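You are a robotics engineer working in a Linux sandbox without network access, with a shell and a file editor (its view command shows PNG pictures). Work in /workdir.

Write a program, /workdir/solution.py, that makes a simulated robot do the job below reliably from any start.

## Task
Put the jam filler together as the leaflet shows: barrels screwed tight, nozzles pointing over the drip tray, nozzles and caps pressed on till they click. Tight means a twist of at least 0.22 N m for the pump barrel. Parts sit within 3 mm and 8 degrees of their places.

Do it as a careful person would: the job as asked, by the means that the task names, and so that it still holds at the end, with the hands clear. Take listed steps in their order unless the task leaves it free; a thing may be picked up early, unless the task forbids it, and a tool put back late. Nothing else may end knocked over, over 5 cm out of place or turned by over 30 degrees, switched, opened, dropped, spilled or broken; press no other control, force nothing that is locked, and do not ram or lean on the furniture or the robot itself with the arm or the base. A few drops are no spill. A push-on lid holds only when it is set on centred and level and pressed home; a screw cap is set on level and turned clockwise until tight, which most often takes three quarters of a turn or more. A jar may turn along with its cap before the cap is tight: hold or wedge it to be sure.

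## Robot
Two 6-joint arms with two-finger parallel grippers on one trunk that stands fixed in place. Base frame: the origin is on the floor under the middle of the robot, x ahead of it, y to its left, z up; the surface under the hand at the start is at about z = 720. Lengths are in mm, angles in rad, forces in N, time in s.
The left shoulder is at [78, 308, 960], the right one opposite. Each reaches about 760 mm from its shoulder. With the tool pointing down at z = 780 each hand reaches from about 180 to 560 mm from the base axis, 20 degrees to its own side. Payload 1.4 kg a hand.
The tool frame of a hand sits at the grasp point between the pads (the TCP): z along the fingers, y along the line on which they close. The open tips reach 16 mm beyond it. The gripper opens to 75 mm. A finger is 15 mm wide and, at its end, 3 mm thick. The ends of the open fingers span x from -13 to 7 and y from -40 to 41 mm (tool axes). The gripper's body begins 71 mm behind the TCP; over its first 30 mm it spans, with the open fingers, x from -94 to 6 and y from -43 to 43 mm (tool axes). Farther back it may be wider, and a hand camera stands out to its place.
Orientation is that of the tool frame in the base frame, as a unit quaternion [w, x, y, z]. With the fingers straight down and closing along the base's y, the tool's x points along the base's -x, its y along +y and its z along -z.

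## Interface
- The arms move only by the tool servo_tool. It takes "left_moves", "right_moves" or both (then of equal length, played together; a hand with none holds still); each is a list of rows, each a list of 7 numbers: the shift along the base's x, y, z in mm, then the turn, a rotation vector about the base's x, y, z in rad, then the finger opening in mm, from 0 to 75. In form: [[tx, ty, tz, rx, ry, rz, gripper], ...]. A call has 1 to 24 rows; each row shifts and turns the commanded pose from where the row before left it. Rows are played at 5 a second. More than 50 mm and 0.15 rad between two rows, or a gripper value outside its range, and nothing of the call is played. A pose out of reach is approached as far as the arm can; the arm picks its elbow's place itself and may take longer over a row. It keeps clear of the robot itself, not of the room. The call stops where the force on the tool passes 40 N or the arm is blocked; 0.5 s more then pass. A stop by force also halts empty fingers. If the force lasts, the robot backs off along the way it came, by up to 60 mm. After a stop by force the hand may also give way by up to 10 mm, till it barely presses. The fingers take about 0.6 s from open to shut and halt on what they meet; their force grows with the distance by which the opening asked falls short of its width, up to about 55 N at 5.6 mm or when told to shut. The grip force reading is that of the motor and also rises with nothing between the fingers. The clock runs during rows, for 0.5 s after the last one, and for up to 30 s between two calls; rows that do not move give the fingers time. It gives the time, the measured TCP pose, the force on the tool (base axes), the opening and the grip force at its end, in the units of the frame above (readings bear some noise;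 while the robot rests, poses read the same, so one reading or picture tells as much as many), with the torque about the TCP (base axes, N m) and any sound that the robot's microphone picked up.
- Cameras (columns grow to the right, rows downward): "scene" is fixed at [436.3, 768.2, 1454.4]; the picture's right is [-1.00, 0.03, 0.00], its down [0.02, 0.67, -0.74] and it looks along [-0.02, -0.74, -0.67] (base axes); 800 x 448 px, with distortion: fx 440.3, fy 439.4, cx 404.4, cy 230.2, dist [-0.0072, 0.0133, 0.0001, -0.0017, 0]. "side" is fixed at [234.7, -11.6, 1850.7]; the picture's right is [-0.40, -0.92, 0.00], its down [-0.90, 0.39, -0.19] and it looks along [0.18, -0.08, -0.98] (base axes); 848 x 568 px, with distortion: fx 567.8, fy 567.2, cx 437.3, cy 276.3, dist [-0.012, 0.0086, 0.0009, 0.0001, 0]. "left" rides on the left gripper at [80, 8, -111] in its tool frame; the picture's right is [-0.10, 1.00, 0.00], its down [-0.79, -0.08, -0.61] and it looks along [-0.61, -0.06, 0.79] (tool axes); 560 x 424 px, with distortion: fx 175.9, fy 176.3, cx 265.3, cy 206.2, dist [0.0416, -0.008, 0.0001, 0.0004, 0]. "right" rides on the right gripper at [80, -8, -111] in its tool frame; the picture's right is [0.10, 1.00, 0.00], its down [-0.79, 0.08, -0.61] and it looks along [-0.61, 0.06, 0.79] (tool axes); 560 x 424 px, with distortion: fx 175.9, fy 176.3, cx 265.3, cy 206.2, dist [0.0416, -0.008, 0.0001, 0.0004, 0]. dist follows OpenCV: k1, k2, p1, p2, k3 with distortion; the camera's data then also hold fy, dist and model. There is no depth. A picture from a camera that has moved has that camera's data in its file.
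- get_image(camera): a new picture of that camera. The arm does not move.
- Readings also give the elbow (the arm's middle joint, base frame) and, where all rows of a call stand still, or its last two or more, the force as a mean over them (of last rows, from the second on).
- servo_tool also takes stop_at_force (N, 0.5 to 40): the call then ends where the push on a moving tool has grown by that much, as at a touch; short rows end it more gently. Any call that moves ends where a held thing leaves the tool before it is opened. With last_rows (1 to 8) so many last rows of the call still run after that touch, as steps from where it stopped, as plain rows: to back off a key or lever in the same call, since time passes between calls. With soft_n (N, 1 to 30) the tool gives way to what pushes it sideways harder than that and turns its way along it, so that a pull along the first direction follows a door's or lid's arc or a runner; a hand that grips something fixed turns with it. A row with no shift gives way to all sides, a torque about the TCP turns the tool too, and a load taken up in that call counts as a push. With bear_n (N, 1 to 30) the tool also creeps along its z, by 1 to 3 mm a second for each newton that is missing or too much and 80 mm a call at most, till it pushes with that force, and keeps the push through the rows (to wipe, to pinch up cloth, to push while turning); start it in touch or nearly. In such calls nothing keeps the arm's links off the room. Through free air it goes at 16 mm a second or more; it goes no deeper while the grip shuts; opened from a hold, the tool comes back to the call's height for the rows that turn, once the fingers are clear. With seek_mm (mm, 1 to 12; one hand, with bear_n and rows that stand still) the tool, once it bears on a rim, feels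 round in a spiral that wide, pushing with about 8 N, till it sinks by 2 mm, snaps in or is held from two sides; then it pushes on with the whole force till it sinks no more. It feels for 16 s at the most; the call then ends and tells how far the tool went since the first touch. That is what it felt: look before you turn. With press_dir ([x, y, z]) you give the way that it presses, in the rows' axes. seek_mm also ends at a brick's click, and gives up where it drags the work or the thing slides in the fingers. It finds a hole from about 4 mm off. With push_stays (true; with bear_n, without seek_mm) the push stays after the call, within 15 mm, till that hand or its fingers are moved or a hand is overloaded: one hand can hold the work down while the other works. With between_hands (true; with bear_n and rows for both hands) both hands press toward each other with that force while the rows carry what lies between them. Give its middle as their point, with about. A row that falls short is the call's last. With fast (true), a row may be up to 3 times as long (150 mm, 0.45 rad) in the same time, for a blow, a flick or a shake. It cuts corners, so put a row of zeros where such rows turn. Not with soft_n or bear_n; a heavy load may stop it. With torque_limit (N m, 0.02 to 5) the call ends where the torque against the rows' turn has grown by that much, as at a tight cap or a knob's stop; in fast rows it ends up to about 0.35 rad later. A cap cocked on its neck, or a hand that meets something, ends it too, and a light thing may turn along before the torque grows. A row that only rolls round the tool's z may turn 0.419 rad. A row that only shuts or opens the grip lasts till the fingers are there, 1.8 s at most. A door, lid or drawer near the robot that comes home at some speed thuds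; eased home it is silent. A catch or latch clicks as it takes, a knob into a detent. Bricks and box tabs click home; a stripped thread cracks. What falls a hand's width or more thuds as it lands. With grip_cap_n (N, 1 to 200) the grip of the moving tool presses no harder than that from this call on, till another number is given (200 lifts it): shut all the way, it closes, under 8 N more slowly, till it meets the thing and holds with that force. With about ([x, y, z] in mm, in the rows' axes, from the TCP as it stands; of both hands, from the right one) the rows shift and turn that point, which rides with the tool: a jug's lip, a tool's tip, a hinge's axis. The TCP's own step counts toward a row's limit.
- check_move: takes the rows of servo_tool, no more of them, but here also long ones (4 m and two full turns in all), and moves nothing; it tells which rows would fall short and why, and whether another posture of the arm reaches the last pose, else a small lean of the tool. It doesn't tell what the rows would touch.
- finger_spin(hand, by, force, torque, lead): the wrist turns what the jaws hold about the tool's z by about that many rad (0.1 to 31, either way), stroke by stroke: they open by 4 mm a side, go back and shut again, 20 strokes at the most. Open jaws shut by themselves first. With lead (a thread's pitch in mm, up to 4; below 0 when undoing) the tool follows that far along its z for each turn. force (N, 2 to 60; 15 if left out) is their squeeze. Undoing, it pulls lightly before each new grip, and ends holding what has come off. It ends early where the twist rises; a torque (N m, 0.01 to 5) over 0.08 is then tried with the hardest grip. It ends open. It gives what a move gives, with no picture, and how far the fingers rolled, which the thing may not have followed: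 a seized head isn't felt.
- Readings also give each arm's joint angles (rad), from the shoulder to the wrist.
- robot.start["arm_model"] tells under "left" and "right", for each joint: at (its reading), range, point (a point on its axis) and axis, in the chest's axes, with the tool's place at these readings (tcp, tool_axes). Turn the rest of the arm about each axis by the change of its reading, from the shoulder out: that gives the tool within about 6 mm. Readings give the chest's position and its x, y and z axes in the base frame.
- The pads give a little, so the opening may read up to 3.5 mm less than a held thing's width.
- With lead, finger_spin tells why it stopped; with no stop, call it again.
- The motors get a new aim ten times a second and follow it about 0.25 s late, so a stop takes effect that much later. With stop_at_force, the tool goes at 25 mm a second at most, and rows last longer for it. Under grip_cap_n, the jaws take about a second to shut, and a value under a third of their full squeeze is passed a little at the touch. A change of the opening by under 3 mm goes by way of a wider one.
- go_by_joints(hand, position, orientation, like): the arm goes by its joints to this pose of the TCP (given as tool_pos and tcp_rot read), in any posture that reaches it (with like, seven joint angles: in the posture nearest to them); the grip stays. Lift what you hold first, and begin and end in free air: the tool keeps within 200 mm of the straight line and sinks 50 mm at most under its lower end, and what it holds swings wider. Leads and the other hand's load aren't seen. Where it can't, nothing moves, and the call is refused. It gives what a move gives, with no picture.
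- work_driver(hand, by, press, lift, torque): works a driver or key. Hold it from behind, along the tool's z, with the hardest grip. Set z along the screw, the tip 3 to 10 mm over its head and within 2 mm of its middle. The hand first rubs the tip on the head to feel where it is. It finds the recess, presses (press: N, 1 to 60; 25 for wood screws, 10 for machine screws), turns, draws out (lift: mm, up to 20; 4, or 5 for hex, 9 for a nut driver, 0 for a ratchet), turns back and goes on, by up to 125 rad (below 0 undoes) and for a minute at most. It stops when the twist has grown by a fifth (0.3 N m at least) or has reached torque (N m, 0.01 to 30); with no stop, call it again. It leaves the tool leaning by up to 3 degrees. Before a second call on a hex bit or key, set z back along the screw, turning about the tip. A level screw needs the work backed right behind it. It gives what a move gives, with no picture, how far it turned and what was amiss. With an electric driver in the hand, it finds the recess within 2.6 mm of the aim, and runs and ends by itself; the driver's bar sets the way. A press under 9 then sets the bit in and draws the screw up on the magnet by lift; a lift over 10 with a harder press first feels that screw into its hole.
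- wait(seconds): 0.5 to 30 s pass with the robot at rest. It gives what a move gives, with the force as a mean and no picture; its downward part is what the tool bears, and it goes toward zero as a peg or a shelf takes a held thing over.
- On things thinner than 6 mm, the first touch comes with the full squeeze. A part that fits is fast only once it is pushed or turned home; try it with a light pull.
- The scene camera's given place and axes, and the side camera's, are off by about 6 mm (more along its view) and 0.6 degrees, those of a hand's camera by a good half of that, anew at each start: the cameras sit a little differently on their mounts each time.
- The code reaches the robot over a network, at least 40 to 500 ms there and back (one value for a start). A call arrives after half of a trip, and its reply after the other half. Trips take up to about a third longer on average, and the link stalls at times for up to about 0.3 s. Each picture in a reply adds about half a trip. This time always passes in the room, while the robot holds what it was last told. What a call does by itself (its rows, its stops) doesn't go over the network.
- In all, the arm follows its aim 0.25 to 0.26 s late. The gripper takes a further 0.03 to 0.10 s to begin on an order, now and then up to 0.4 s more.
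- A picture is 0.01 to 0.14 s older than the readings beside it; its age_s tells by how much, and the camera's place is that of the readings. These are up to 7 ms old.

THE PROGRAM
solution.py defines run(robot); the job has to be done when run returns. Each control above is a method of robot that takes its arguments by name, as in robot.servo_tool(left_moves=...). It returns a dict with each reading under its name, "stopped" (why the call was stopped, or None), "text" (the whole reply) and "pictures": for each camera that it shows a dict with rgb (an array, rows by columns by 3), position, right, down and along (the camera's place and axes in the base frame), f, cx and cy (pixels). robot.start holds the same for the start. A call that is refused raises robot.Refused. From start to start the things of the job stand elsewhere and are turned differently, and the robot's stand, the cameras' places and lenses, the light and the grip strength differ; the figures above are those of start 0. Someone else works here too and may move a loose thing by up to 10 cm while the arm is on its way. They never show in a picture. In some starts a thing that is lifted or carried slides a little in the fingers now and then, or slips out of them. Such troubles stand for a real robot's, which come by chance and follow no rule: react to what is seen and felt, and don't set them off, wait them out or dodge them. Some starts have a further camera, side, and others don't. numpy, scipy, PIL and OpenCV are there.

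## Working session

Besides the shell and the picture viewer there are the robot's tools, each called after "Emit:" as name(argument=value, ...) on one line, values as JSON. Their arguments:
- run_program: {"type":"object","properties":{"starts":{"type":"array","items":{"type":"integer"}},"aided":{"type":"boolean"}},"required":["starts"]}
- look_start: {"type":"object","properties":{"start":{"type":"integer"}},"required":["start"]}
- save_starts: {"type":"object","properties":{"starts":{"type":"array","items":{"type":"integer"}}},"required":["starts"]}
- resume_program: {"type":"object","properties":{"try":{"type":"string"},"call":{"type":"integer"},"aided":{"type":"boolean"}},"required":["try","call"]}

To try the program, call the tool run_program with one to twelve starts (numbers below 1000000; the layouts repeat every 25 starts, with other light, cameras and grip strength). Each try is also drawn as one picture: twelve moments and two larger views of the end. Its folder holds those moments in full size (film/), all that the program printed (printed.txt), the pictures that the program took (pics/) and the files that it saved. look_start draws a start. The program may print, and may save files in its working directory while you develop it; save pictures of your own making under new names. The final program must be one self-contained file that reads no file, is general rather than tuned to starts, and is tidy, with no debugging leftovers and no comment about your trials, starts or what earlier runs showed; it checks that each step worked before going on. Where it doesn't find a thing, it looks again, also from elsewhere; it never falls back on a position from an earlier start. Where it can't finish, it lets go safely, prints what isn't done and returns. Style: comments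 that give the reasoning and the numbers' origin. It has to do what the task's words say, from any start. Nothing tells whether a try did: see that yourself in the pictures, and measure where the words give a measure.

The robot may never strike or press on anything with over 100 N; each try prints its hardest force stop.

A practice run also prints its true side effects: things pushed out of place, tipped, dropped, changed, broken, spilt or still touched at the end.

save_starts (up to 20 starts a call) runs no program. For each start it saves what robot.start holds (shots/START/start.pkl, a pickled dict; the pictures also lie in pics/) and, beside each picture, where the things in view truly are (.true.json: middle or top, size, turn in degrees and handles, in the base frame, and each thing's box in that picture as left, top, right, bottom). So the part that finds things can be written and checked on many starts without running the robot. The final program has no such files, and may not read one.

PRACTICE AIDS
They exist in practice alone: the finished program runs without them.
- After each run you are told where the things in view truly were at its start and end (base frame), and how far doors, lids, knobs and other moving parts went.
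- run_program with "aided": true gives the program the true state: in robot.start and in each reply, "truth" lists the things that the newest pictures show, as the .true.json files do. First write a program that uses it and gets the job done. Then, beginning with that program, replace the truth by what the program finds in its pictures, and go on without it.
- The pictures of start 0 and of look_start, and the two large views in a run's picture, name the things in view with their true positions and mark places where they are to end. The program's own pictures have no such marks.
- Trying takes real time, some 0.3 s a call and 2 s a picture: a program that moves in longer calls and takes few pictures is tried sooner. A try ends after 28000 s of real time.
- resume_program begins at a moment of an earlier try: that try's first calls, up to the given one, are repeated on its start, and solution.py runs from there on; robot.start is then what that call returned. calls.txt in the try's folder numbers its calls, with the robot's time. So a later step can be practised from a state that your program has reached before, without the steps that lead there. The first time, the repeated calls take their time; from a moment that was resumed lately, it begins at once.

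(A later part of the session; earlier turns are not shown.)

```bash
cd /workdir; cat src/m3_world.py src/m4_find.py
```

```text
from m2_shapes import *  #DEV


# --------------------------------------------------------------------------
# Pictures
# --------------------------------------------------------------------------

def lookup(image, uv):
    uv = uv.astype(np.float32)
    flat = np.resize(uv.reshape(-1, 2), (-(-uv[..., 0].size // 2000), 2000, 2))   # remap limits the sides
    out = cv2.remap(image, flat, None, cv2.INTER_LINEAR)
    return out.reshape((-1,) + image.shape[2:])[:uv[..., 0].size].reshape(uv.shape[:-1] + image.shape[2:])


def camera_pose(picture):
    u, _, v = np.linalg.svd(np.array([picture[k] for k in ("right", "down", "along")], float).T)
    pose = shift(picture["position"])
    pose[:3, :3] = u @ v
    return pose


class View:
    """A picture, its lens, and the best guess of where it was taken from."""

    def __init__(self, picture, hand=None):
        self.pose, self.hand = camera_pose(picture), hand
        self.focal = np.array([picture["f"], picture.get("fy", picture["f"])])
        self.centre = np.array([picture["cx"], picture["cy"]])
        self.dist = picture.get("dist", (0.0,) * 5)
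        self.slot = None            # set once the view has a pose of its own in the filter
        self.robot = []             # the robot's own parts, as they stood
        self.maps = {}
        rgb = np.asarray(picture["rgb"], np.float32)
        self.size = np.array(rgb.shape[1::-1])
        # Brightness and colour cast differ, so the table's colour is scaled to (1, 1, 1).
        table = np.stack(np.meshgrid(np.arange(340, 700, 12), np.arange(-450, 550, 12), [TABLE]), -1)
        uv, seen = self.project(table.reshape(-1, 3))
        colours = lookup(rgb, uv[seen]) if seen.sum() > 100 else rgb[::8, ::8].reshape(-1, 3)
        bright = colours.sum(1)
        low, high = np.percentile(bright, (35, 70))
        grey = np.median(colours[(bright >= low) & (bright <= high)], 0)
        self.image = cv2.GaussianBlur(rgb / np.maximum(grey, 5), (0, 0), 0.6)
        self.rgb = picture["rgb"]  #DEV

    def project(self, points, margin=3):
        """Pixels of points in the base frame, and which of them fall into the picture."""
        c = (points - self.pose[:3, 3]) @ self.pose[:3, :3]
        depth = np.maximum(c[..., 2], 1e-3)
        x, y = c[..., 0] / depth, c[..., 1] / depth
        r2 = np.minimum(x * x + y * y, 5.0)         # the lens model folds back beyond the corners
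        k1, k2, p1, p2, k3 = self.dist
        k = 1 + r2 * (k1 + r2 * (k2 + r2 * k3))
        u = self.focal[0] * (x * k + 2 * p1 * x * y + p2 * (r2 + 2 * x * x)) + self.centre[0]
        v = self.focal[1] * (y * k + p1 * (r2 + 2 * y * y) + 2 * p2 * x * y) + self.centre[1]
        seen = ((depth > 12) & (r2 < 5) & (u > margin) & (v > margin)
                & (u < self.size[0] - 1 - margin) & (v < self.size[1] - 1 - margin))
        return np.stack([np.where(seen, u, -9), np.where(seen, v, -9)], -1), seen

    def gradient(self, points):
        """How the pixels (2 rows) of points in view change as the points move."""
        uv = self.project(points, -9)[0]
        return np.stack([(self.project(points + 0.02 * axis, -9)[0] - uv) / 0.02 for axis in np.eye(3)], -1)

    def colour(self, paint, uv, blur=0.0):
        """How much these pixels look like this paint, from 0 to 1."""
        if ("colour", paint, blur) not in self.maps:
            top = self.image.max(2)
            if paint == DARK:
                amount = (0.6 - top) * 5
            else:
                lead = self.image[..., paint] - np.delete(self.image, paint, 2).max(2)
                amount = (lead / (top + 0.15) - 0.12) * (3, 5, 6)[paint]
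            amount = (np.clip(amount, 0, 1) * 255).astype(np.uint8)
            self.maps["colour", paint, blur] = cv2.GaussianBlur(amount, (0, 0), blur) if blur else amount
        return lookup(self.maps["colour", paint, blur], uv) / np.float32(255)

    def slopes(self, paint, uv):
        """The picture's blurred gradient at these pixels, in the direction of this paint."""
        key = "slopes", min(paint, DARK)
        if key not in self.maps:
            shade = cv2.GaussianBlur(self.image @ PAINTS[key[1]], (0, 0), 0.8)
            self.maps[key] = np.dstack([cv2.Sobel(shade, -1, *d, scale=500) for d in ((1, 0), (0, 1))]).astype(np.int16)
        return lookup(self.maps[key], uv) / np.float32(-4000 if paint == LIGHT else 4000)

    def nearest_edges(self, uv, normal, paint, spread):
        """Along each normal, the offset (px) and steepness of the likeliest edge of that paint."""
        reach = np.ceil(2.2 * spread.max()) + 1.5
        s = np.arange(-reach, reach + 0.1, 0.5)
        line = uv[:, None] + s[:, None] * normal[:, None]
        sideways = (normal[:, ::-1] * (0.7, -0.7))[:, None]
        profile = (lookup(self.image, line + sideways) + lookup(self.image, line - sideways)) / 2
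        fall = profile[:, :-2] - profile[:, 2:]
        steep = np.where((paint == STEEL)[:, None], np.abs(fall.mean(2)), (fall @ PAINTS[paint][..., None])[..., 0])
        a, b, c = steep[:, :-2], steep[:, 1:-1], steep[:, 2:]
        merit = ((b >= a) & (b > c)) * np.sqrt(np.clip(b, 0, 0.4)) * np.exp(-0.5 * (s[2:-2] / spread[:, None]) ** 2)
        best = np.arange(len(uv)), merit.argmax(1)
        a, b, c = a[best], b[best], c[best]
        return s[2:-2][best[1]] + 0.25 * (a - c) / np.minimum(a - 2 * b + c, -1e-6), b * (merit[best] > 0.01)


class Edges:
    """Edge points of the model: whose they are, where, along and outward, their paint, weight and length,
    and whether they are outline."""

    def __init__(self, *columns):
        self.columns = columns
        self.owner, self.point, self.along, self.out, self.paint, self.weight, self.length, self.outer = columns[:8]

    def only(self, keep):
        return Edges(*(c[keep] for c in self.columns))

    def seen_by(self, view):
        """Add the pixel, the outward normal there, and how a shift of the point moves it along that."""
        self.uv, gradient = view.project(self.point)[0], view.gradient(self.point)
        along, out = ((gradient @ v[..., None])[..., 0] for v in (self.along, self.out))
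        self.normal = along[:, ::-1] * (1, -1) / (norm(along)[:, None] + 1e-9)
        self.normal *= np.where((self.normal * out).sum(1) < 0, -1, 1)[:, None]
        self.gradient = (self.normal[:, None] @ gradient)[:, 0]
        self.weight = self.weight * np.minimum(norm(along) * self.length / 4, 1)
        return self


# --------------------------------------------------------------------------
# The world model: one Kalman filter over the arms' errors and all poses
# --------------------------------------------------------------------------

class Thing:
    """A rigid thing. Its pose is given in its holder: another thing, a hand, or (None) the room."""

    def __init__(self, kind, pose, holder=None):
        self.kind, self.shape, self.pose, self.holder = kind, SHAPES.get(kind), pose, holder
        self.slot = None
        self.fitted = False         # whether it has gone into the filler


def screws(pose, axes=np.eye(3)):
    """How six small steps of a pose (shifts along the axes, turns about them through its origin)
    move space: each column is (v, w) with dX = v + w x X."""
    return np.block([[axes, np.cross(pose[:3, 3], axes.T).T], [np.zeros((3, 3)), axes]])


# An arm's errors: joint zeros, play, where the arm stands, the camera's mount, and sag per lever.
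ZERO, PLAY, STAND, MOUNT, SAG = slice(0, 6), slice(6, 12), slice(12, 15), slice(15, 21), slice(21, 24)
PLAY_SPREAD = np.array([2.0, 2.0, 3.0, 3.5, 3.5, 4.0]) * 1e-3
ARM_SPREAD = np.r_[[0.02] * 3, [0.06] * 3, PLAY_SPREAD, [10.0] * 3, [3.5] * 3, [0.005] * 3, [0.008] * 3]
EDGE_NOISE = 0.5                    # px, for 4 px of a clear edge
NARROW, WIDE = (4, 2.2, 1.3, 0.9), (8, 5, 3, 2, 1.3, 0.9)       # px; how far edges are looked for, round by round


def agreement(seen, things):
    """From what a fit returned: the share of these things' outline that was found, and how much was due."""
    due, share = np.array([seen.get(t, (0, 0)) for t in things]).T
    return due @ share / (due.sum() + 1e-6), due.sum()


def doubtful(seen, things, least, enough):
    """Whether enough of these things' outline was due, and less than the least share was found."""
    share, due = agreement(seen, things)
    return due > enough and share < least


class World:
    def __init__(self):
        self.things = []
        self.errors = {h: np.zeros(len(ARM_SPREAD)) for h in HANDS}
        self.arm_slot = {h: np.arange(len(ARM_SPREAD)) + i * len(ARM_SPREAD) for i, h in enumerate(HANDS)}
        # Blur makes outlines seem a little larger or smaller than they are. Unless that is learnt for each
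        # shape, it passes for distance: 0.3 mm on a radius of 15 mm is 3 mm at a hand camera's range.
        self.swell = np.zeros(len(SHAPES))
        self.swell_slot = np.arange(len(SHAPES)) + 2 * len(ARM_SPREAD)
        self.cov = np.diag(np.r_[ARM_SPREAD, ARM_SPREAD, [0.4] * len(SHAPES)] ** 2)
        self.posed = []             # the things and views that have a slot in cov
        self.joints, self.width, self.mount, self.fixed, self.frame_cache = {}, {}, {}, {}, {}

    # ---- the arms

    @staticmethod
    def levers(hand, q):
        """Gravity's lever (in 100 mm) on the elbow and the next two joints, through the gripper."""
        frames = chain(hand, q)
        points, axes = joint_lines(hand, frames)
        middle = apply(frames[-1], [(-44.0, 0, -110)])
        return np.cross(axes, middle - points)[..., 2:5, 2] / -100

    def joint_error(self, hand, q):
        e = self.errors[hand]
        error = e[ZERO] + e[PLAY] + 0 * q
        error[..., 2:5] += e[SAG] * self.levers(hand, q)
        return error

    def read(self, hand, pose):
        """Take in the tool pose that the motors give. The joints' play changes as they move."""
        q = inverse(hand, pose)[0]
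        keep = np.exp(-np.abs(q - self.joints.get(hand, q)) / 0.25 - 0.02)
        slot = self.arm_slot[hand][PLAY]
        self.errors[hand][PLAY] *= keep
        self.cov[slot] *= keep[:, None]
        self.cov[:, slot] *= keep
        self.cov[slot, slot] += (1 - keep ** 2) * PLAY_SPREAD ** 2
        self.joints[hand] = q

    def frames(self, hand):
        q, errors = self.joints[hand], self.errors[hand]
        key = q.tobytes() + errors.tobytes()
        if self.frame_cache.get(hand, (None,))[0] != key:
            self.frame_cache[hand] = key, [shift(errors[STAND]) @ f for f in chain(hand, q + self.joint_error(hand, q))]
        return self.frame_cache[hand][1]

    def tool(self, hand):
        """Where the tool truly is."""
        return self.frames(hand)[-1]

    def pose_at(self, hand, q):
        """Where the tool truly is at these joint readings."""
        return shift(self.errors[hand][STAND]) @ forward(hand, q + self.joint_error(hand, q))

    def joints_for(self, hand, pose):
        """The joint readings at which the tool truly has this pose, and their room to the limits."""
        q, room = inverse(hand, shift(-self.errors[hand][STAND]) @ pose)
        q = q - self.joint_error(hand, q)
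        return q, np.minimum(room, np.minimum(np.minimum(q - JOINT_LOW, JOINT_HIGH - q).min(-1), q[..., 2] - 0.44))

    def robot_parts(self, hand):
        """The arm as things: the gripper held in the hand, the links standing in the room."""
        frames = self.frames(hand)
        return ([Thing(("finger", s), shift(0, s * self.width[hand] / 2, 0), hand) for s in (-1, 1)]
                + [Thing("palm", np.eye(4), hand), Thing("upper arm", frames[1]),
                   Thing("forearm", frames[2]), Thing("wrist", frames[3])])

    # ---- poses and their uncertainty

    def pose(self, thing):
        if thing is None:
            return np.eye(4)
        if isinstance(thing, str):
            return self.tool(thing)
        return self.pose(thing.holder) @ thing.pose

    def leverage(self, thing):
        """How each number in the filter moves this thing, hand or view (6 rows as in screws)."""
        out = np.zeros((6, len(self.cov)))
        if isinstance(thing, str):
            points, axes = joint_lines(thing, self.frames(thing))
            joints, slot = np.vstack([np.cross(points, axes).T, axes.T]), self.arm_slot[thing]
            out[:, slot[ZERO]] = out[:, slot[PLAY]] = joints
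            out[:3, slot[STAND]] = np.eye(3)
            out[:, slot[SAG]] = joints[:, 2:5] * self.levers(thing, self.joints[thing])
        elif isinstance(thing, View):
            if thing.slot is None:
                out = self.leverage(thing.hand)
                out[:, self.arm_slot[thing.hand][MOUNT]] = screws(thing.pose, self.tool(thing.hand)[:3, :3])
            else:
                out[:, thing.slot] = screws(thing.pose)
        elif thing is not None:
            out = self.leverage(thing.holder)
            if thing.slot is not None:
                out[:, thing.slot] = screws(self.pose(thing), self.pose(thing.holder)[:3, :3])
        return out

    def give_slot(self, item, spread=np.zeros(6), tied=None):
        """Enter a pose into the filter: tied (6 rows) to what is there, with that much more doubt."""
        tied = np.zeros((6, len(self.cov))) if tied is None else tied
        cross = tied @ self.cov
        if item.slot is None:
            item.slot = np.arange(6) + len(self.cov)
            self.cov, cross, tied = np.pad(self.cov, (0, 6)), np.pad(cross, ((0, 0), (0, 6))), np.pad(tied, ((0, 0), (0, 6)))
            self.posed.append(item)
        self.cov[item.slot], self.cov[:, item.slot] = cross, cross.T
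        self.cov[np.ix_(item.slot, item.slot)] = cross @ tied.T + np.diag(np.square(spread))

    def drop_slot(self, item):
        self.cov = np.delete(np.delete(self.cov, item.slot, 0), item.slot, 1)
        self.posed.remove(item)
        for other in self.posed:
            other.slot = other.slot - 6 * (other.slot > item.slot)
        item.slot = None

    def put(self, thing, holder, pose, spread):
        """Say where a thing is in a holder, and how well that is known."""
        thing.holder, thing.pose = holder, pose
        self.give_slot(thing, spread)
        if thing not in self.things:
            self.things.append(thing)
        return thing

    def forget(self, thing):
        self.things.remove(thing)
        self.drop_slot(thing)

    def doubt(self, thing, spread, pivot=None):
        """The thing may have shifted, and turned about its origin or a pivot, by that much in its holder."""
        spread = np.diag(np.asarray(spread, float))
        if pivot is not None:
            spread[:3, 3:] = np.cross(spread[3:, 3:], thing.pose[:3, 3] - pivot).T
        self.cov[np.ix_(thing.slot, thing.slot)] += spread @ spread.T

    def hand_over(self, thing, holder):
        """The thing stays where it is, and goes with another holder from now on."""
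        pose = self.pose(thing)
        tied = np.linalg.solve(screws(pose, self.pose(holder)[:3, :3]), self.leverage(thing) - self.leverage(holder))
< truncated lines 301-355 >
...    for i, thing in enumerate(things):
            pose = self.pose(thing)
            points, along, out, paint, weight, outer = thing.shape.outline(apply(inv(pose), view.pose[:3, 3]))
            points = points + self.swell[KINDS.index(thing.kind)] * outer[:, None] * out
            columns.append((np.full(len(points), i), apply(pose, points), along @ pose[:3, :3].T,
                            out @ pose[:3, :3].T, paint, weight, thing.shape.edges[:, 15], outer,
                            np.arange(len(points)),  #DEV
                            ))
        e = Edges(*(np.concatenate(c) for c in zip(*columns)))
        e = e.only((e.weight > 0) & view.project(e.point, 6)[1])
        # The gripper's solids are drawn generously and would hide its own edges.
        but = np.array([t if t in view.robot else None for t in things])[e.owner]
        screens = things if alone else dict.fromkeys(things + self.things + view.robot)
        return e.only(~self.hidden(view, e.point, screens, but)).seen_by(view)

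    def fit(self, view, things=None, spreads=NARROW):
        """Update the filter so that the model's edges lie on the picture's, searching ever more narrowly.

        Returns for each thing how much edge should show (in lengths of 4 px) and the share found.
        """
        if things is None:
            things = self.things + [p for p in view.robot if view.hand and p.holder == view.hand]
        total = np.zeros(len(self.cov))
        for spread in spreads:
            e = self.edges(view, things)
            if len(e.point) < 5:
                return {thing: (0.0, 0.0) for thing in things}
            camera, push = self.leverage(view), np.hstack([e.gradient, np.cross(e.point, e.gradient)])
            slopes = np.zeros((len(push), len(self.cov)))
            for i in np.unique(e.owner):
                own = e.owner == i
                slopes[own] = push[own] @ (self.leverage(things[i]) - camera)
                slopes[own, self.swell_slot[KINDS.index(things[i].kind)]] = ((e.gradient * e.out).sum(1) * e.outer)[own]
            used = np.flatnonzero(np.abs(slopes).max(0) > 1e-7)
            slopes, prior = slopes[:, used], self.cov[np.ix_(used, used)]
            window = np.minimum(spread, np.sqrt(((slopes @ prior) * slopes).sum(1) * 3 + 0.8))
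            offset, steep = view.nearest_edges(e.uv, e.normal, e.paint, window)
            clear = steep ** 2 / (steep ** 2 + 0.05 ** 2)
            target, miss = offset + slopes @ total[used], offset
            for _ in range(4):
                weight = e.weight * clear / (1 + (miss / (0.7 * window)) ** 2) ** 2 / EDGE_NOISE ** 2
                info = slopes.T @ (slopes * weight[:, None])
                blend = np.eye(len(used)) + info @ prior
                pull = np.linalg.solve(blend, slopes.T @ (weight * target))
                miss = target - slopes @ (prior @ pull)
            step = self.cov[:, used] @ pull - total
            self.correct(step, view)
            total += step
        self.cov -= self.cov[:, used] @ np.linalg.solve(blend, info) @ self.cov[used]
        self.cov = (self.cov + self.cov.T) / 2
        self.last = e, miss, steep, things  #DEV
        found = (np.abs(miss) < 0.8) & (steep > 0.035)
        due, got = (np.bincount(e.owner, e.weight * k, len(things)) for k in (1, found))
        return {thing: (due[i], got[i] / max(due[i], 1e-6)) for i, thing in enumerate(things)}

    def aim(self, view):
        """A hand's camera may look several degrees off at first, too far for the edges to be matched:
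        try turns of it, keep the one that puts the most spots on their colours, and feed it to the filter."""
        spots = {paint: np.vstack([np.zeros((0, 3))] + [apply(self.pose(t), t.shape.spots) for t in self.things
                                                       if t.shape.paint == paint and t.holder not in HANDS and t.kind != "rack"])
                 for paint in (RED, GREEN, BLUE)}
        eye, best = view.pose[:3, 3], np.zeros(3)
        for degrees, count, blur in ((1.5, 6, 2.5), (0.5, 3, 1.0)):
            steps = np.radians(degrees) * np.arange(-count, count + 1)
            turns = best + np.stack(np.meshgrid(steps, steps, steps), -1).reshape(-1, 3)
            back = Rotation.from_rotvec(turns).as_matrix()
            score = -0.5 * (norm(turns) / 0.1) ** 2
            for paint, points in spots.items():
                if len(points):
                    score += view.colour(paint, view.project(eye + (points - eye) @ back)[0], blur).sum(1)
            best = turns[score.argmax()]
        # The turn found stands for shifts as well, so it is the spots' pixels that are measured.
        points = np.vstack(list(spots.values()))
        goal, seen = view.project(eye + (points - eye) @ Rotation.from_rotvec(best).as_matrix())
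        total = np.zeros(len(self.cov))
        for _ in range(3):
            uv, still = view.project(points)
            pts, miss = points[seen & still], (goal - uv)[seen & still].ravel()
            gradient = view.gradient(pts).reshape(-1, 3)
            slopes = -np.hstack([gradient, np.cross(pts.repeat(2, 0), gradient)]) @ self.leverage(view)
            gain = self.cov @ slopes.T @ np.linalg.inv(slopes @ self.cov @ slopes.T + 36 * np.eye(len(miss)))
            step = gain @ (miss + slopes @ total) - total
            self.correct(step, view)
            total += step

    def snapshot(self):
        return (self.cov.copy(), {h: e.copy() for h, e in self.errors.items()}, self.swell,
                [(item, item.pose) for item in self.posed])

    def restore(self, snapshot, view):
        cov, errors, self.swell, poses = snapshot
        self.cov, self.errors = cov.copy(), {h: e.copy() for h, e in errors.items()}
        for item, pose in poses:
            item.pose = pose
        self.correct(np.zeros(len(cov)), view)

    def family(self, fixture):
        return [t for t in self.things if fixture in (t, t.holder)]

    def take_in(self, view, anew=False):
        """Fit a picture. If what stands in the room doesn't match, try in turn what would explain that: more
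        play in the joints or a fixture that has slid; an elbow that stands up to 0.06 rad higher than it reads,
        as it can at full stretch; and, with anew, a camera that looks several degrees off.
        Returns what fit does, or None (and learns nothing) where all that fails."""
        before, best = self.snapshot(), (0.5, None, self.snapshot())
        standing = [t for t in self.things if t.holder not in HANDS]
        astray = []
        for level in range(2 if not view.hand else 5 if anew else 4):
            self.restore(before, view)
            if level and view.hand:
                slot = self.arm_slot[view.hand][PLAY]
                self.cov[slot, slot] += (0.02 if level == 4 else 0.012) ** 2
                self.errors[view.hand][PLAY][2] -= (0, 0, 0.03, 0.06, 0)[level]
                self.correct(np.zeros(len(self.cov)), view)
            for fixture in astray if level == 1 else ():
                self.doubt(fixture, [4, 4, 0, 0, 0, 0.02])
            if level == 4:
                self.aim(view)
            seen = self.fit(view, spreads=WIDE if level else NARROW)
            # No single thing is to decide, since it may have been moved; an empty picture passes.
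            due, share = np.array([(min(seen[t][0], 40), seen[t][1]) for t in standing] + [(8, 0.6)]).T
            score = due @ share / due.sum()
            astray = [t for t in standing if t.kind in FIXTURES and doubtful(seen, self.family(t), 0.45, 40)]
            self.level = level  #DEV
            if score > 0.5 and not astray:
                return seen
            if score - 0.05 * level > best[0]:
                best = score - 0.05 * level, seen, self.snapshot()
        self.restore(best[2], view)
        self.level = 9  #DEV
        return best[1]
from m3_world import *  #DEV


# --------------------------------------------------------------------------
# Finding things
# --------------------------------------------------------------------------

REACHABLE = (245.0, 830.0, -560.0, 700.0)       # the part of the table that is searched: x from, to, y from, to
GRID = 3.0                                      # mm; about a pixel or two in a view of the whole table
HERE = np.zeros((1, 3))


def grid(xs, ys, z=0.0):
    return np.stack(np.meshgrid(xs, ys, [z], indexing="ij"), -1)[:, :, 0]


def on_table(x, y, yaw=0.0):
    return shift(x, y, TABLE) @ turn(2, yaw)


def around(pose, reach):
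    return pose[0, 3] - reach, pose[0, 3] + reach, pose[1, 3] - reach, pose[1, 3] + reach


def edge_scores(world, views, thing, offsets=HERE, alone=False):
    """The share of the thing's outline that the views show, with the thing shifted by each offset."""
    got, due = np.zeros(len(offsets)), np.full(len(offsets), 6.0)
    for view in views:
        e = world.edges(view, [thing], alone)
        stride = 1 + len(e.point) // 70
        for paint in np.unique(e.paint):
            pick = np.flatnonzero(e.paint == paint)[::stride]
            uv, seen = view.project(e.point[pick] + offsets[:, None])
            slope, normal = view.slopes(paint, uv), e.normal[pick].astype(np.float32)
            across = -(slope[..., 0] * normal[:, 0] + slope[..., 1] * normal[:, 1])
            along = np.abs(slope[..., 0] * normal[:, 1] - slope[..., 1] * normal[:, 0])
            clear = np.clip((np.abs(across) if paint == STEEL else across) - along, 0, None)
            got += (clear / (clear + 0.03)) @ e.weight[pick] * stride
            due += (0.3 + 0.7 * seen) @ e.weight[pick] * stride
    return got / due


def colour_votes(world, views, paint, points):
    """For each point, how much the views that can see it agree that it has this paint."""
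    got, due = np.zeros(len(points)), np.full(len(points), 0.1)
    for view in views:
        uv, seen = view.project(points)
        amount = view.colour(paint, uv)
        seen[seen] = ~world.hidden(view, points[seen], world.things + view.robot)
        got += amount * seen
        due += seen
    return got / due


def by_colour(world, views, kind, area, count):
    """Places in the area where the kind's spots have their colour, and its surroundings have not."""
    shape = SHAPES[kind]
    pad = norm(shape.spots[:, :2]).max() + 20
    places = grid(np.arange(area[0] - pad, area[1] + pad, GRID), np.arange(area[2] - pad, area[3] + pad, GRID),
                  TABLE + shape.spots[0, 2])
    votes = np.vstack([colour_votes(world, views, shape.paint, rows.reshape(-1, 3)).reshape(rows.shape[:2])
                       for rows in np.array_split(places, 1 + places.size // 100000)]).astype(np.float32)
    half = int(pad / GRID)
    cells = grid(*[np.arange(-half, half + 1) * GRID] * 2)
    yaws = np.arange(1 if kind in ROUND else 48 if kind in ("rack", "nozzle") else 24) * np.pi / 24
    best, which = np.full(votes.shape, -1, np.float32), np.zeros(votes.shape)
    for yaw in yaws:
        gap = norm(cells[:, :, None, :2] - apply(turn(2, yaw), shape.spots)[:, :2]).min(2)
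        inside, outside = gap < GRID, (gap > 15) & (gap < 19)
        score = cv2.filter2D(votes, -1, inside / inside.sum() - 0.7 * outside / outside.sum())
        which[score > best], best = yaw, np.maximum(score, best)
    peaks = np.argwhere((best == cv2.dilate(best, np.ones((9, 9)))) & (best > 0.35))
    peaks = sorted(map(tuple, peaks), key=lambda p: -best[p])
    return [(on_table(*places[p][:2], which[p]), best[p]) for p in peaks
            if area[0] <= places[p][0] <= area[1] and area[2] <= places[p][1] <= area[3]][:count]


def by_edges(world, views, kind, area, count, yaws=(0.0,)):
    """Places in the area where the kind's outline shows. The outline is drawn anew for each 100 mm tile."""
    found = []
    tile = grid(*[np.arange(-16, 17) * GRID] * 2)
    for x in np.arange(area[0] + 48, area[1] + 48, 33 * GRID):
        for y in np.arange(area[2] + 48, area[3] + 48, 33 * GRID):
            near = sorted(views, key=lambda v: norm(v.pose[:3, 3] - (x, y, TABLE)) / v.focal[0]
                          + 9 * ~v.project(np.array([x, y, TABLE]))[1])[:4]
            for yaw in yaws:
                score = edge_scores(world, near, Thing(kind, on_table(x, y, yaw)), tile.reshape(-1, 3), True)
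                score = score.reshape(tile.shape[:2])
                for p in map(tuple, np.argwhere(score == cv2.dilate(score, np.ones((11, 11))))):
                    found.append((on_table(x + tile[p][0], y + tile[p][1], yaw), score[p]))
    kept = []
    for pose, score in sorted(found, key=lambda f: -f[1])[:30 * count]:
        if len(kept) < count and not overlaps(world, Thing(kind, pose)) and all(
                norm((pose - other)[:3, 3]) > 12 for other, _ in kept):
            kept.append((pose, score))
    return kept


def overlaps(world, thing):
    """Whether the thing would stand in something that is already known."""
    pose = world.pose(thing)
    inner = apply(pose, (thing.shape.corners - thing.shape.ball[0]) * 0.7 + thing.shape.ball[0])
    for other in world.things:
        back = inv(world.pose(other))
        if other is not thing and other.kind != "room" and other.holder not in HANDS and (
                other.shape.distance(apply(back, inner)).min() < -1
                or norm((back @ pose)[:3, 3]) < 15 and other.kind == thing.kind):
            return True
    return False


def refine(world, views, thing, reach):
    """The best score that the thing's outline gets near its pose, and the pose that gets it."""
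    steps = np.arange(-reach, reach + 1, GRID / 2)
    offsets = grid(steps, steps).reshape(-1, 3)
    pose, own = world.pose(thing), thing.pose
    best = (-1.0, pose)
    for yaw in [0.0] if thing.kind in ROUND and lean_of(pose) < 0.1 else (0.0, -0.04, 0.04, -0.08, 0.08):
        turned = stepped(pose, np.array([0, 0, 0, 0, 0, yaw]))
        thing.pose = inv(world.pose(thing.holder)) @ turned
        score = edge_scores(world, views, thing, offsets)
        best = max(best, (score.max(), shift(offsets[score.argmax()]) @ turned), key=lambda b: b[0])
    thing.pose = own
    return best


def candidates(world, views, kind, area, count, yaw=0.0):
    """Likely poses of upright things of this kind in the area, as (score, pose), the best first.
    The score is that of the outline, less where the colour is poor."""
    if len(SHAPES[kind].spots):
        rough = [(pose, min(colour + 0.2, 1)) for pose, colour in by_colour(world, views, kind, area, count + 3)]
    elif kind in ROUND:
        rough = [(pose, 1) for pose, _ in by_edges(world, views, kind, area, count + 8)]
    else:
        rough = [(pose, 1) for pose, _ in by_edges(world, views, kind, area, count + 2, yaw + np.radians(range(-9, 10, 3)))]
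    fine = [(*refine(world, views, Thing(kind, pose), 9), colour) for pose, colour in rough]
    return sorted(((score * colour, pose) for score, pose, colour in fine), key=lambda c: -c[0])
```

```bash
cd /workdir; sed -n 296,360p src/m3_world.py; cat src/m5_plan.py
```

```text
    def hand_over(self, thing, holder):
        """The thing stays where it is, and goes with another holder from now on."""
        pose = self.pose(thing)
        tied = np.linalg.solve(screws(pose, self.pose(holder)[:3, :3]), self.leverage(thing) - self.leverage(holder))
        thing.holder, thing.pose = holder, inv(self.pose(holder)) @ pose
        self.give_slot(thing, tied=tied)

    def keep_view(self, view, camera=None):
        """Give a view a pose of its own, so that it can serve after the arms have moved on."""
        view.robot = [Thing(p.kind, self.pose(p)) for p in view.robot]
        self.give_slot(view, tied=np.linalg.solve(screws(view.pose), self.leverage(camera or view)))

    def correct(self, step, view):
        for hand in HANDS:
            self.errors[hand] += step[self.arm_slot[hand]]
        self.swell = self.swell + step[self.swell_slot]
        for item in self.posed:
            item.pose = stepped(item.pose, step[item.slot])
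        if view.slot is None:
            view.pose = self.tool(view.hand) @ stepped(self.mount[view.hand], self.errors[view.hand][MOUNT])

    # ---- pictures

    def new_view(self, camera, picture):
        view = View(picture, camera if camera in HANDS else None)
        if view.hand:
            self.read(camera, view.pose @ inv(self.mount[camera]))
            self.correct(np.zeros(len(self.cov)), view)
        view.robot = [part for hand in HANDS for part in self.robot_parts(hand)]
        self.cov[self.swell_slot, self.swell_slot] += 0.04 ** 2     # it changes with what lies behind the edge
        if not view.hand:
            if camera not in self.fixed:
                self.fixed[camera] = Thing("camera", view.pose)
                self.give_slot(self.fixed[camera], [6.0] * 3 + [0.011] * 3)     # the task's 6 mm and 0.6 degrees
            view.pose = self.fixed[camera].pose
            self.keep_view(view, self.fixed[camera])
        return view

    def hidden(self, view, points, screens, but=None):
        """Which points the screens hide from the camera; but names, for each point, a thing that is not to count."""
        eye = view.pose[:3, 3]
        rays = (points - eye) / norm(points - eye)[:, None]
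        hit = np.zeros(len(points), bool)
        for thing in screens:
            pose = self.pose(thing)
            middle, size = apply(pose, thing.shape.ball[0]), thing.shape.ball[1]
            far = norm(middle - eye)
            near = ~hit & ((size >= far) | (rays @ (middle - eye) > np.sqrt(max(far ** 2 - size ** 2, 0))))
            if but is not None:
                near &= but != thing
            if near.any():
                back = inv(pose)
                hit[near] = thing.shape.hides(apply(back, eye), apply(back, points[near]))
        return hit

    def edges(self, view, things, alone=False):
        """The edge points of these things that the view should show, with the rest of the room there or not."""
        columns = []
        for i, thing in enumerate(things):
            pose = self.pose(thing)
            points, along, out, paint, weight, outer = thing.shape.outline(apply(inv(pose), view.pose[:3, 3]))
            points = points + self.swell[KINDS.index(thing.kind)] * outer[:, None] * out
            columns.append((np.full(len(points), i), apply(pose, points), along @ pose[:3, :3].T,
                            out @ pose[:3, :3].T, paint, weight, thing.shape.edges[:, 15], outer,
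from m4_find import *  #DEV
from collections import namedtuple
from functools import lru_cache


# --------------------------------------------------------------------------
# Planning: what is in the way, how to hold a part, which way to go
# --------------------------------------------------------------------------

AMPLE = 25.0                        # mm; more clearance than this is not worked out
TRUNK = Thing("trunk", np.eye(4))
FINGERTIPS = np.array([0.0, 0.0, 10.0])         # the middle of the pads' ends, in the tool's frame


def other_hand(hand):
    return HANDS[hand == "left"]


def park_pose(hand):
    """Drawn in over the robot's own edge of the table, clear of the other arm's work and of the walls."""
    return shift(240, 330 * SIDE[hand], 990) @ tool(0, 0)


def parked(hand):
    frames = chain(hand, inverse(hand, park_pose(hand))[0])
    return [Thing(kind, frames[i]) for kind, i in (("upper arm", 1), ("forearm", 2), ("wrist", 3), ("palm", -1))]


PARKED = {hand: parked(hand) for hand in HANDS}


@lru_cache
def finger_balls(opening):
    """Balls (x, y, z, radius) over both fingers. The radii are margins, which grow away from the tips."""
    zs, backs, thicks = np.array(FINGER[::-1], float).T
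    balls = []
    for z in np.linspace(16, -58, 11):
        back, thick = np.interp(z, zs, backs), np.interp(z, zs, thicks)
        for i, x in enumerate(np.linspace(7, back, int((7 - back) / 12) + 2)):
            for y in (0, thick) if i == 0 or x == back else (thick,):
                balls += [(x, sign * (opening / 2 + y), z, 1.5 + (16 - z) / 20) for sign in (-1, 1)]
    return np.array(balls)


def body_balls(hand):
    """Balls over the gripper's body, its motor, the camera's stalk and, last, the camera."""
    return np.array([(x, y, -86, 21) for x in np.linspace(-79, -9, 5) for y in np.linspace(-30, 30, 4)]
                    + [(-44, 0, z, 40) for z in (-115, -145, -175)]
                    + [(x, 0, -120, 17) for x in (0, 18, 36, 54, 72)] + [(92, 8 * SIDE[hand], -116, 25)], float)


def gaps(world, points, radii, things):
    """For each row of balls, its least distance from the things."""
    least = np.full(len(points), AMPLE)
    for thing in things:
        pose = world.pose(thing)
        middle, size = thing.shape.ball
        row, ball = np.nonzero(norm(points - apply(pose, middle)) < size + radii + AMPLE)
        if len(row):
            np.minimum.at(least, row, thing.shape.distance(apply(inv(pose), points[row, ball])) - radii[ball])
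    return least


def clearance(world, hand, poses, q, opening, part=None, carried=False):
    """How far the arm keeps from everything in these tool poses. The fingers may graze the table, and touch
    the part. The other arm is parked meanwhile."""
    things = [t for t in world.things if t is not part and t.holder not in HANDS] + [TRUNK] + PARKED[other_hand(hand)]
    rough = [t for t in things if t.kind == "room"]     # drawn so generously that a part may stand inside it
    frames = chain(hand, q)
    fingers, body = finger_balls(round(opening)), body_balls(hand)
    links = np.concatenate([apply(frames[2], [(x, 0, 55.0) for x in (0, 80, 160)]),
                            apply(frames[3], [(0, 0, 0), (0, 0, -WRIST), (60, 0, -WRIST)])], 1)
    bulk = np.concatenate([apply(poses, body[:, :3]), links], 1), np.r_[body[:, 3], [60.0] * 3, [50.0] * 3]
    tips = apply(poses, fingers[:, :3]), fingers[:, 3]
    found = [gaps(world, *bulk, things), (bulk[0][..., 2] - bulk[1]).min(1) - TABLE,
             gaps(world, *tips, [t for t in things if t not in rough]), np.maximum(5 + gaps(world, *tips, rough), 1),
             np.where((tips[0][..., 2] - tips[1]).min(1) > TABLE - 3.5, AMPLE, -AMPLE)]
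    camera = apply(poses, body[-1:, :3])
    for link, frame in (("upper arm", frames[1]), ("forearm", frames[2])):
        found.append(SHAPES[link].distance(apply(inv(frame), camera)[:, 0]) - body[-1, 3])
    if carried:
        corners = apply(poses, apply(part.pose, part.shape.corners))
        found.append(gaps(world, corners, np.full(corners.shape[1], 4.0), things))
    return np.min(found, 0)


# A way to hold a part: the tool's pose in the part's frame, the width between the pads,
# and the openings to come with and to leave with.
Grip = namedtuple("Grip", "pose width opening release tilt")

# Where each kind is held: x, y, heading, the height of the fingertips above its foot, and the width there.
# The hopper is wider than the jaws and the tray lies close by the block, so these are pinched by a wall.
HOLDS = {
    "tray": [(53.7, 0, h, 9, 2.5) for h in (-np.pi / 2, np.pi / 2)] + [(0, y, 0, 9, 2.5) for y in (-23.7, 23.7)],
    "nozzle": [(0, 0, h, 17, 20.4) for h in np.radians(np.arange(-45, 46, 7.5))],
    "valve": [(0, 0, 0, 12.3, 13.2)],
    "ring": [(0, 0, 0, 0, 45.6)],
    "barrel": [(0, 0, 0, 42, 41.5)],
    "piston": [(0, 0, 0, 58, 14)],
    "bar": [(0, 0, 0, 10, 20.4), (0, 0, np.pi / 2, 11.5, 62)],
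    "cap": [(0, 0, 0, 6, 22.6)],
    "hopper": [(0, y, 0, 101, 4) for y in (-43, 43)],
    "follower": [(0, 0, 0, 44, 16.8)],
    "lid": [(0, 0, 0, 15, 18.6)],
}
TILTS = np.radians(np.arange(-10, 66, 5))


def grips(kind):
    """The arms reach the filler only with the tool leaning forward, so each hold comes in many tilts.
    The lowest corner of the fingertips stays at the hold's height, with the pads' middle on the part's."""
    out = []
    for x, y, heading, height, width in HOLDS[kind]:
        for tilt in TILTS:
            pose = (shift(x, y, height) @ turn(2, heading) @ shift(-7 * (1 - tilt / 0.8), 0, 0)
                    @ tool(0, tilt) @ shift(-7, 0, -16))
            out.append(Grip(pose, width, min(width + 19, 75), width + 9, tilt))
    return out


def twins(kind):
    """The turns about its axis that leave a part as it was."""
    return turn(2, np.linspace(0, 2 * np.pi, 48 if kind in ROUND else 1 if kind == "nozzle" else 2, endpoint=False))


class Site:
    """A pose of a part with the way straight up from it, and what it costs a hand to hold the part there:
    for each grip and each of the part's twins, more near the joints' limits, and inf beyond them.
    A part is never held quite as planned, so once it is in the hand, the margins are let off by slack (mm)."""

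    def __init__(self, world, hand, part, pose, rise, ways, slack=0.0):
        self.world, self.hand, self.part, self.slack = world, hand, part, slack
        self.poses = (shift(0, 0, np.linspace(0, rise, 3))[:, None, None] @ pose @ twins(part.kind)
                      @ np.array([g.pose for g in ways])[:, None])
        self.q, room = world.joints_for(hand, self.poses)
        room, q = room.min(0), self.q[0]
        self.costs = np.where(room > 0.02 - slack / 100, 3 * np.clip(1 - room / 0.3, 0, None) ** 2
                              + 0.15 * q[..., 5] ** 2 + 0.5 * (q[..., 4] - np.pi / 2) ** 2, np.inf)

    def best(self, i, opening):
        """The cost of grip i with what is in the way counted in, and the twin that gives it."""
        costs, able = self.costs[i].copy(), np.isfinite(self.costs[i])
        if not able.any():
            return np.inf, None
        gap = clearance(self.world, self.hand, self.poses[:, i, able].reshape(-1, 4, 4),
                        self.q[:, i, able].reshape(-1, 6), opening, self.part).reshape(3, -1).min(0)
        costs[able] += np.where(gap > -self.slack, 4 * np.clip(1 - gap / 9, 0, None) ** 2, np.inf)
        return costs.min(), twins(self.part.kind)[costs.argmin()]


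# A plan: which hand holds the part how, and as which of its twins it is taken up and set down.
Plan = namedtuple("Plan", "cost hand grip take give")


def best_plan(world, part, source, goal, rise, hands=HANDS):
    """The cheapest way for one hand to take the part from source to goal, which it enters from rise above.
    Setting down counts more than taking up, and an upright tool sees and presses better than a leaning one."""
    ways, tries, best = grips(part.kind), [], Plan(np.inf, None, None, None, None)
    for hand in hands:
        take, give = Site(world, hand, part, source, 50, ways), Site(world, hand, part, goal, rise, ways)
        tries += [(take.costs[i].min() + 1.5 * give.costs[i].min() + 2.5 * grip.tilt ** 2, i, take, give)
                  for i, grip in enumerate(ways)]
    for least, i, take, give in sorted(tries, key=lambda t: t[0]):
        if least >= best.cost:
            break
        (a, first), (b, second) = take.best(i, ways[i].opening), give.best(i, ways[i].release)
        cost = a + 1.5 * b + 2.5 * ways[i].tilt ** 2
        if cost < best.cost:
            best = Plan(cost, take.hand, ways[i], first, second)
    return best


def stroke_plan(world, hand, barrel, pose):
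    """How this hand can best turn a barrel that has this pose: the merit, the grip, and the headings at which
    a stroke begins and ends. Long strokes are best, by an upright tool, and not at the arm's full stretch."""
    ways, best = grips("barrel"), (-np.inf, None, 0, 0)
    site = Site(world, hand, barrel, pose, 12, ways)
    headings = wrap(yaw_of(twins("barrel")))
    order = np.argsort(headings)
    for i, grip in enumerate(ways):
        free = site.costs[i] < 2.4
        if free.any():
            free[free] = clearance(world, hand, site.poses[0, i, free], site.q[0, i, free], grip.opening, barrel) > 3
        for able, bonus in ((free, 0), (free & (site.q[:, i, :, 2].min(0) > 0.68), 1.2)):
            for run in np.split(order, np.flatnonzero(~able[order])):
                run = headings[run[able[run]]]
                if len(run) > 3:
                    middle, half = (run[0] + run[-1]) / 2, min((run[-1] - run[0]) / 2, 1.2)
                    merit = bonus + 2 * half - abs(grip.tilt)
                    best = max(best, (merit, grip, middle + half, middle - half), key=lambda b: b[0])
    return best


def free_places(world, hand, part, near):
    """Points of the table with room for the part and the fingers, the handiest first."""
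    places = grid(np.arange(300, 520, 30), np.arange(-420, 500, 30), TABLE).reshape(-1, 3)
    posts = places[:, None] + np.array([4, 15, 40])[:, None] * UP
    others = [t for t in world.things if t is not part and t.holder not in HANDS]
    room = gaps(world, posts, np.full(3, norm(part.shape.corners[:, :2]).max() + 20), others)
    cost = norm(places[:, :2] - (380, 220 * SIDE[hand])) + 0.3 * norm(places[:, :2] - near[:2]) - 6 * room
    return places[[i for i in np.argsort(cost) if room[i] > 0]]


def within_reach(world, hand, pose, spare=0.15):
    """The joints for this pose, drawn back toward the shoulder as far as is needed."""
    back = (shoulder(hand) - pose[:3, 3]) * (1, 1, 0)
    q, room = world.joints_for(hand, shift(np.arange(0, 240, 4)[:, None] * back / norm(back)) @ pose)
    return q[np.argmax(np.minimum(room, spare) - 1e-4 * np.arange(len(room)))]


def route(world, hand, goal, opening, part=None):
    """Joint angles at the corners of a way to the goal: up, across and down. It crosses above the tallest
    loose part, since one may have been moved, and higher where that clears the filler better."""
    ends = world.tool(hand), goal
    first, last = world.joints[hand], world.joints_for(hand, goal)[0]
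    below = np.vstack([finger_balls(round(opening))[:, :3], body_balls(hand)[-1:, :3] + (18, 0, 18)]
                      + ([apply(part.pose, part.shape.corners)] if part else []))
    hang = max(p[2, 3] - apply(p, below)[:, 2].min() for p in ends)
    near = norm(ends[0][:2, 3] - goal[:2, 3]) < 40
    best = (-np.inf, None)
    for floor in ([0] if near else []) + [110, 140, 170, 200, 230, 260]:
        tops = [within_reach(world, hand, shift(0, 0, TABLE + floor + hang - p[2, 3]) @ p)
                if p[2, 3] < TABLE + floor + hang else q for p, q in zip(ends, (first, last))]
        corners = np.array([first, *tops, last])
        q = np.vstack([np.linspace(a, b, int(np.abs(b - a).max() / 0.035) + 2) for a, b in zip(corners, corners[1:])])
        poses = world.pose_at(hand, q)
        gap = clearance(world, hand, poses, q, opening, part, part is not None)
        # The ends are as they are; away from them the arm is to keep more and more distance.
        away = np.minimum(*(norm(poses[:, :3, 3] - p[:3, 3]) / 4 + g for p, g in zip(ends, gap[[0, -1]])))
        merit = (gap - np.minimum(away, 20)).min()
        if merit > best[0] + 1:
            best = merit, corners
        if merit > -3:
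            break
    return best[1]


def overhead(world, hand, pose, load):
    """The pose, raised as far as is needed to keep well clear of everything."""
    for rise in range(0, 200, 20):
        q = within_reach(world, hand, shift(0, 0, rise) @ pose)
        raised = world.pose_at(hand, q)
        if clearance(world, hand, raised[None], q[None], 75, load, load is not None)[0] > 20:
            break
    return raised
```

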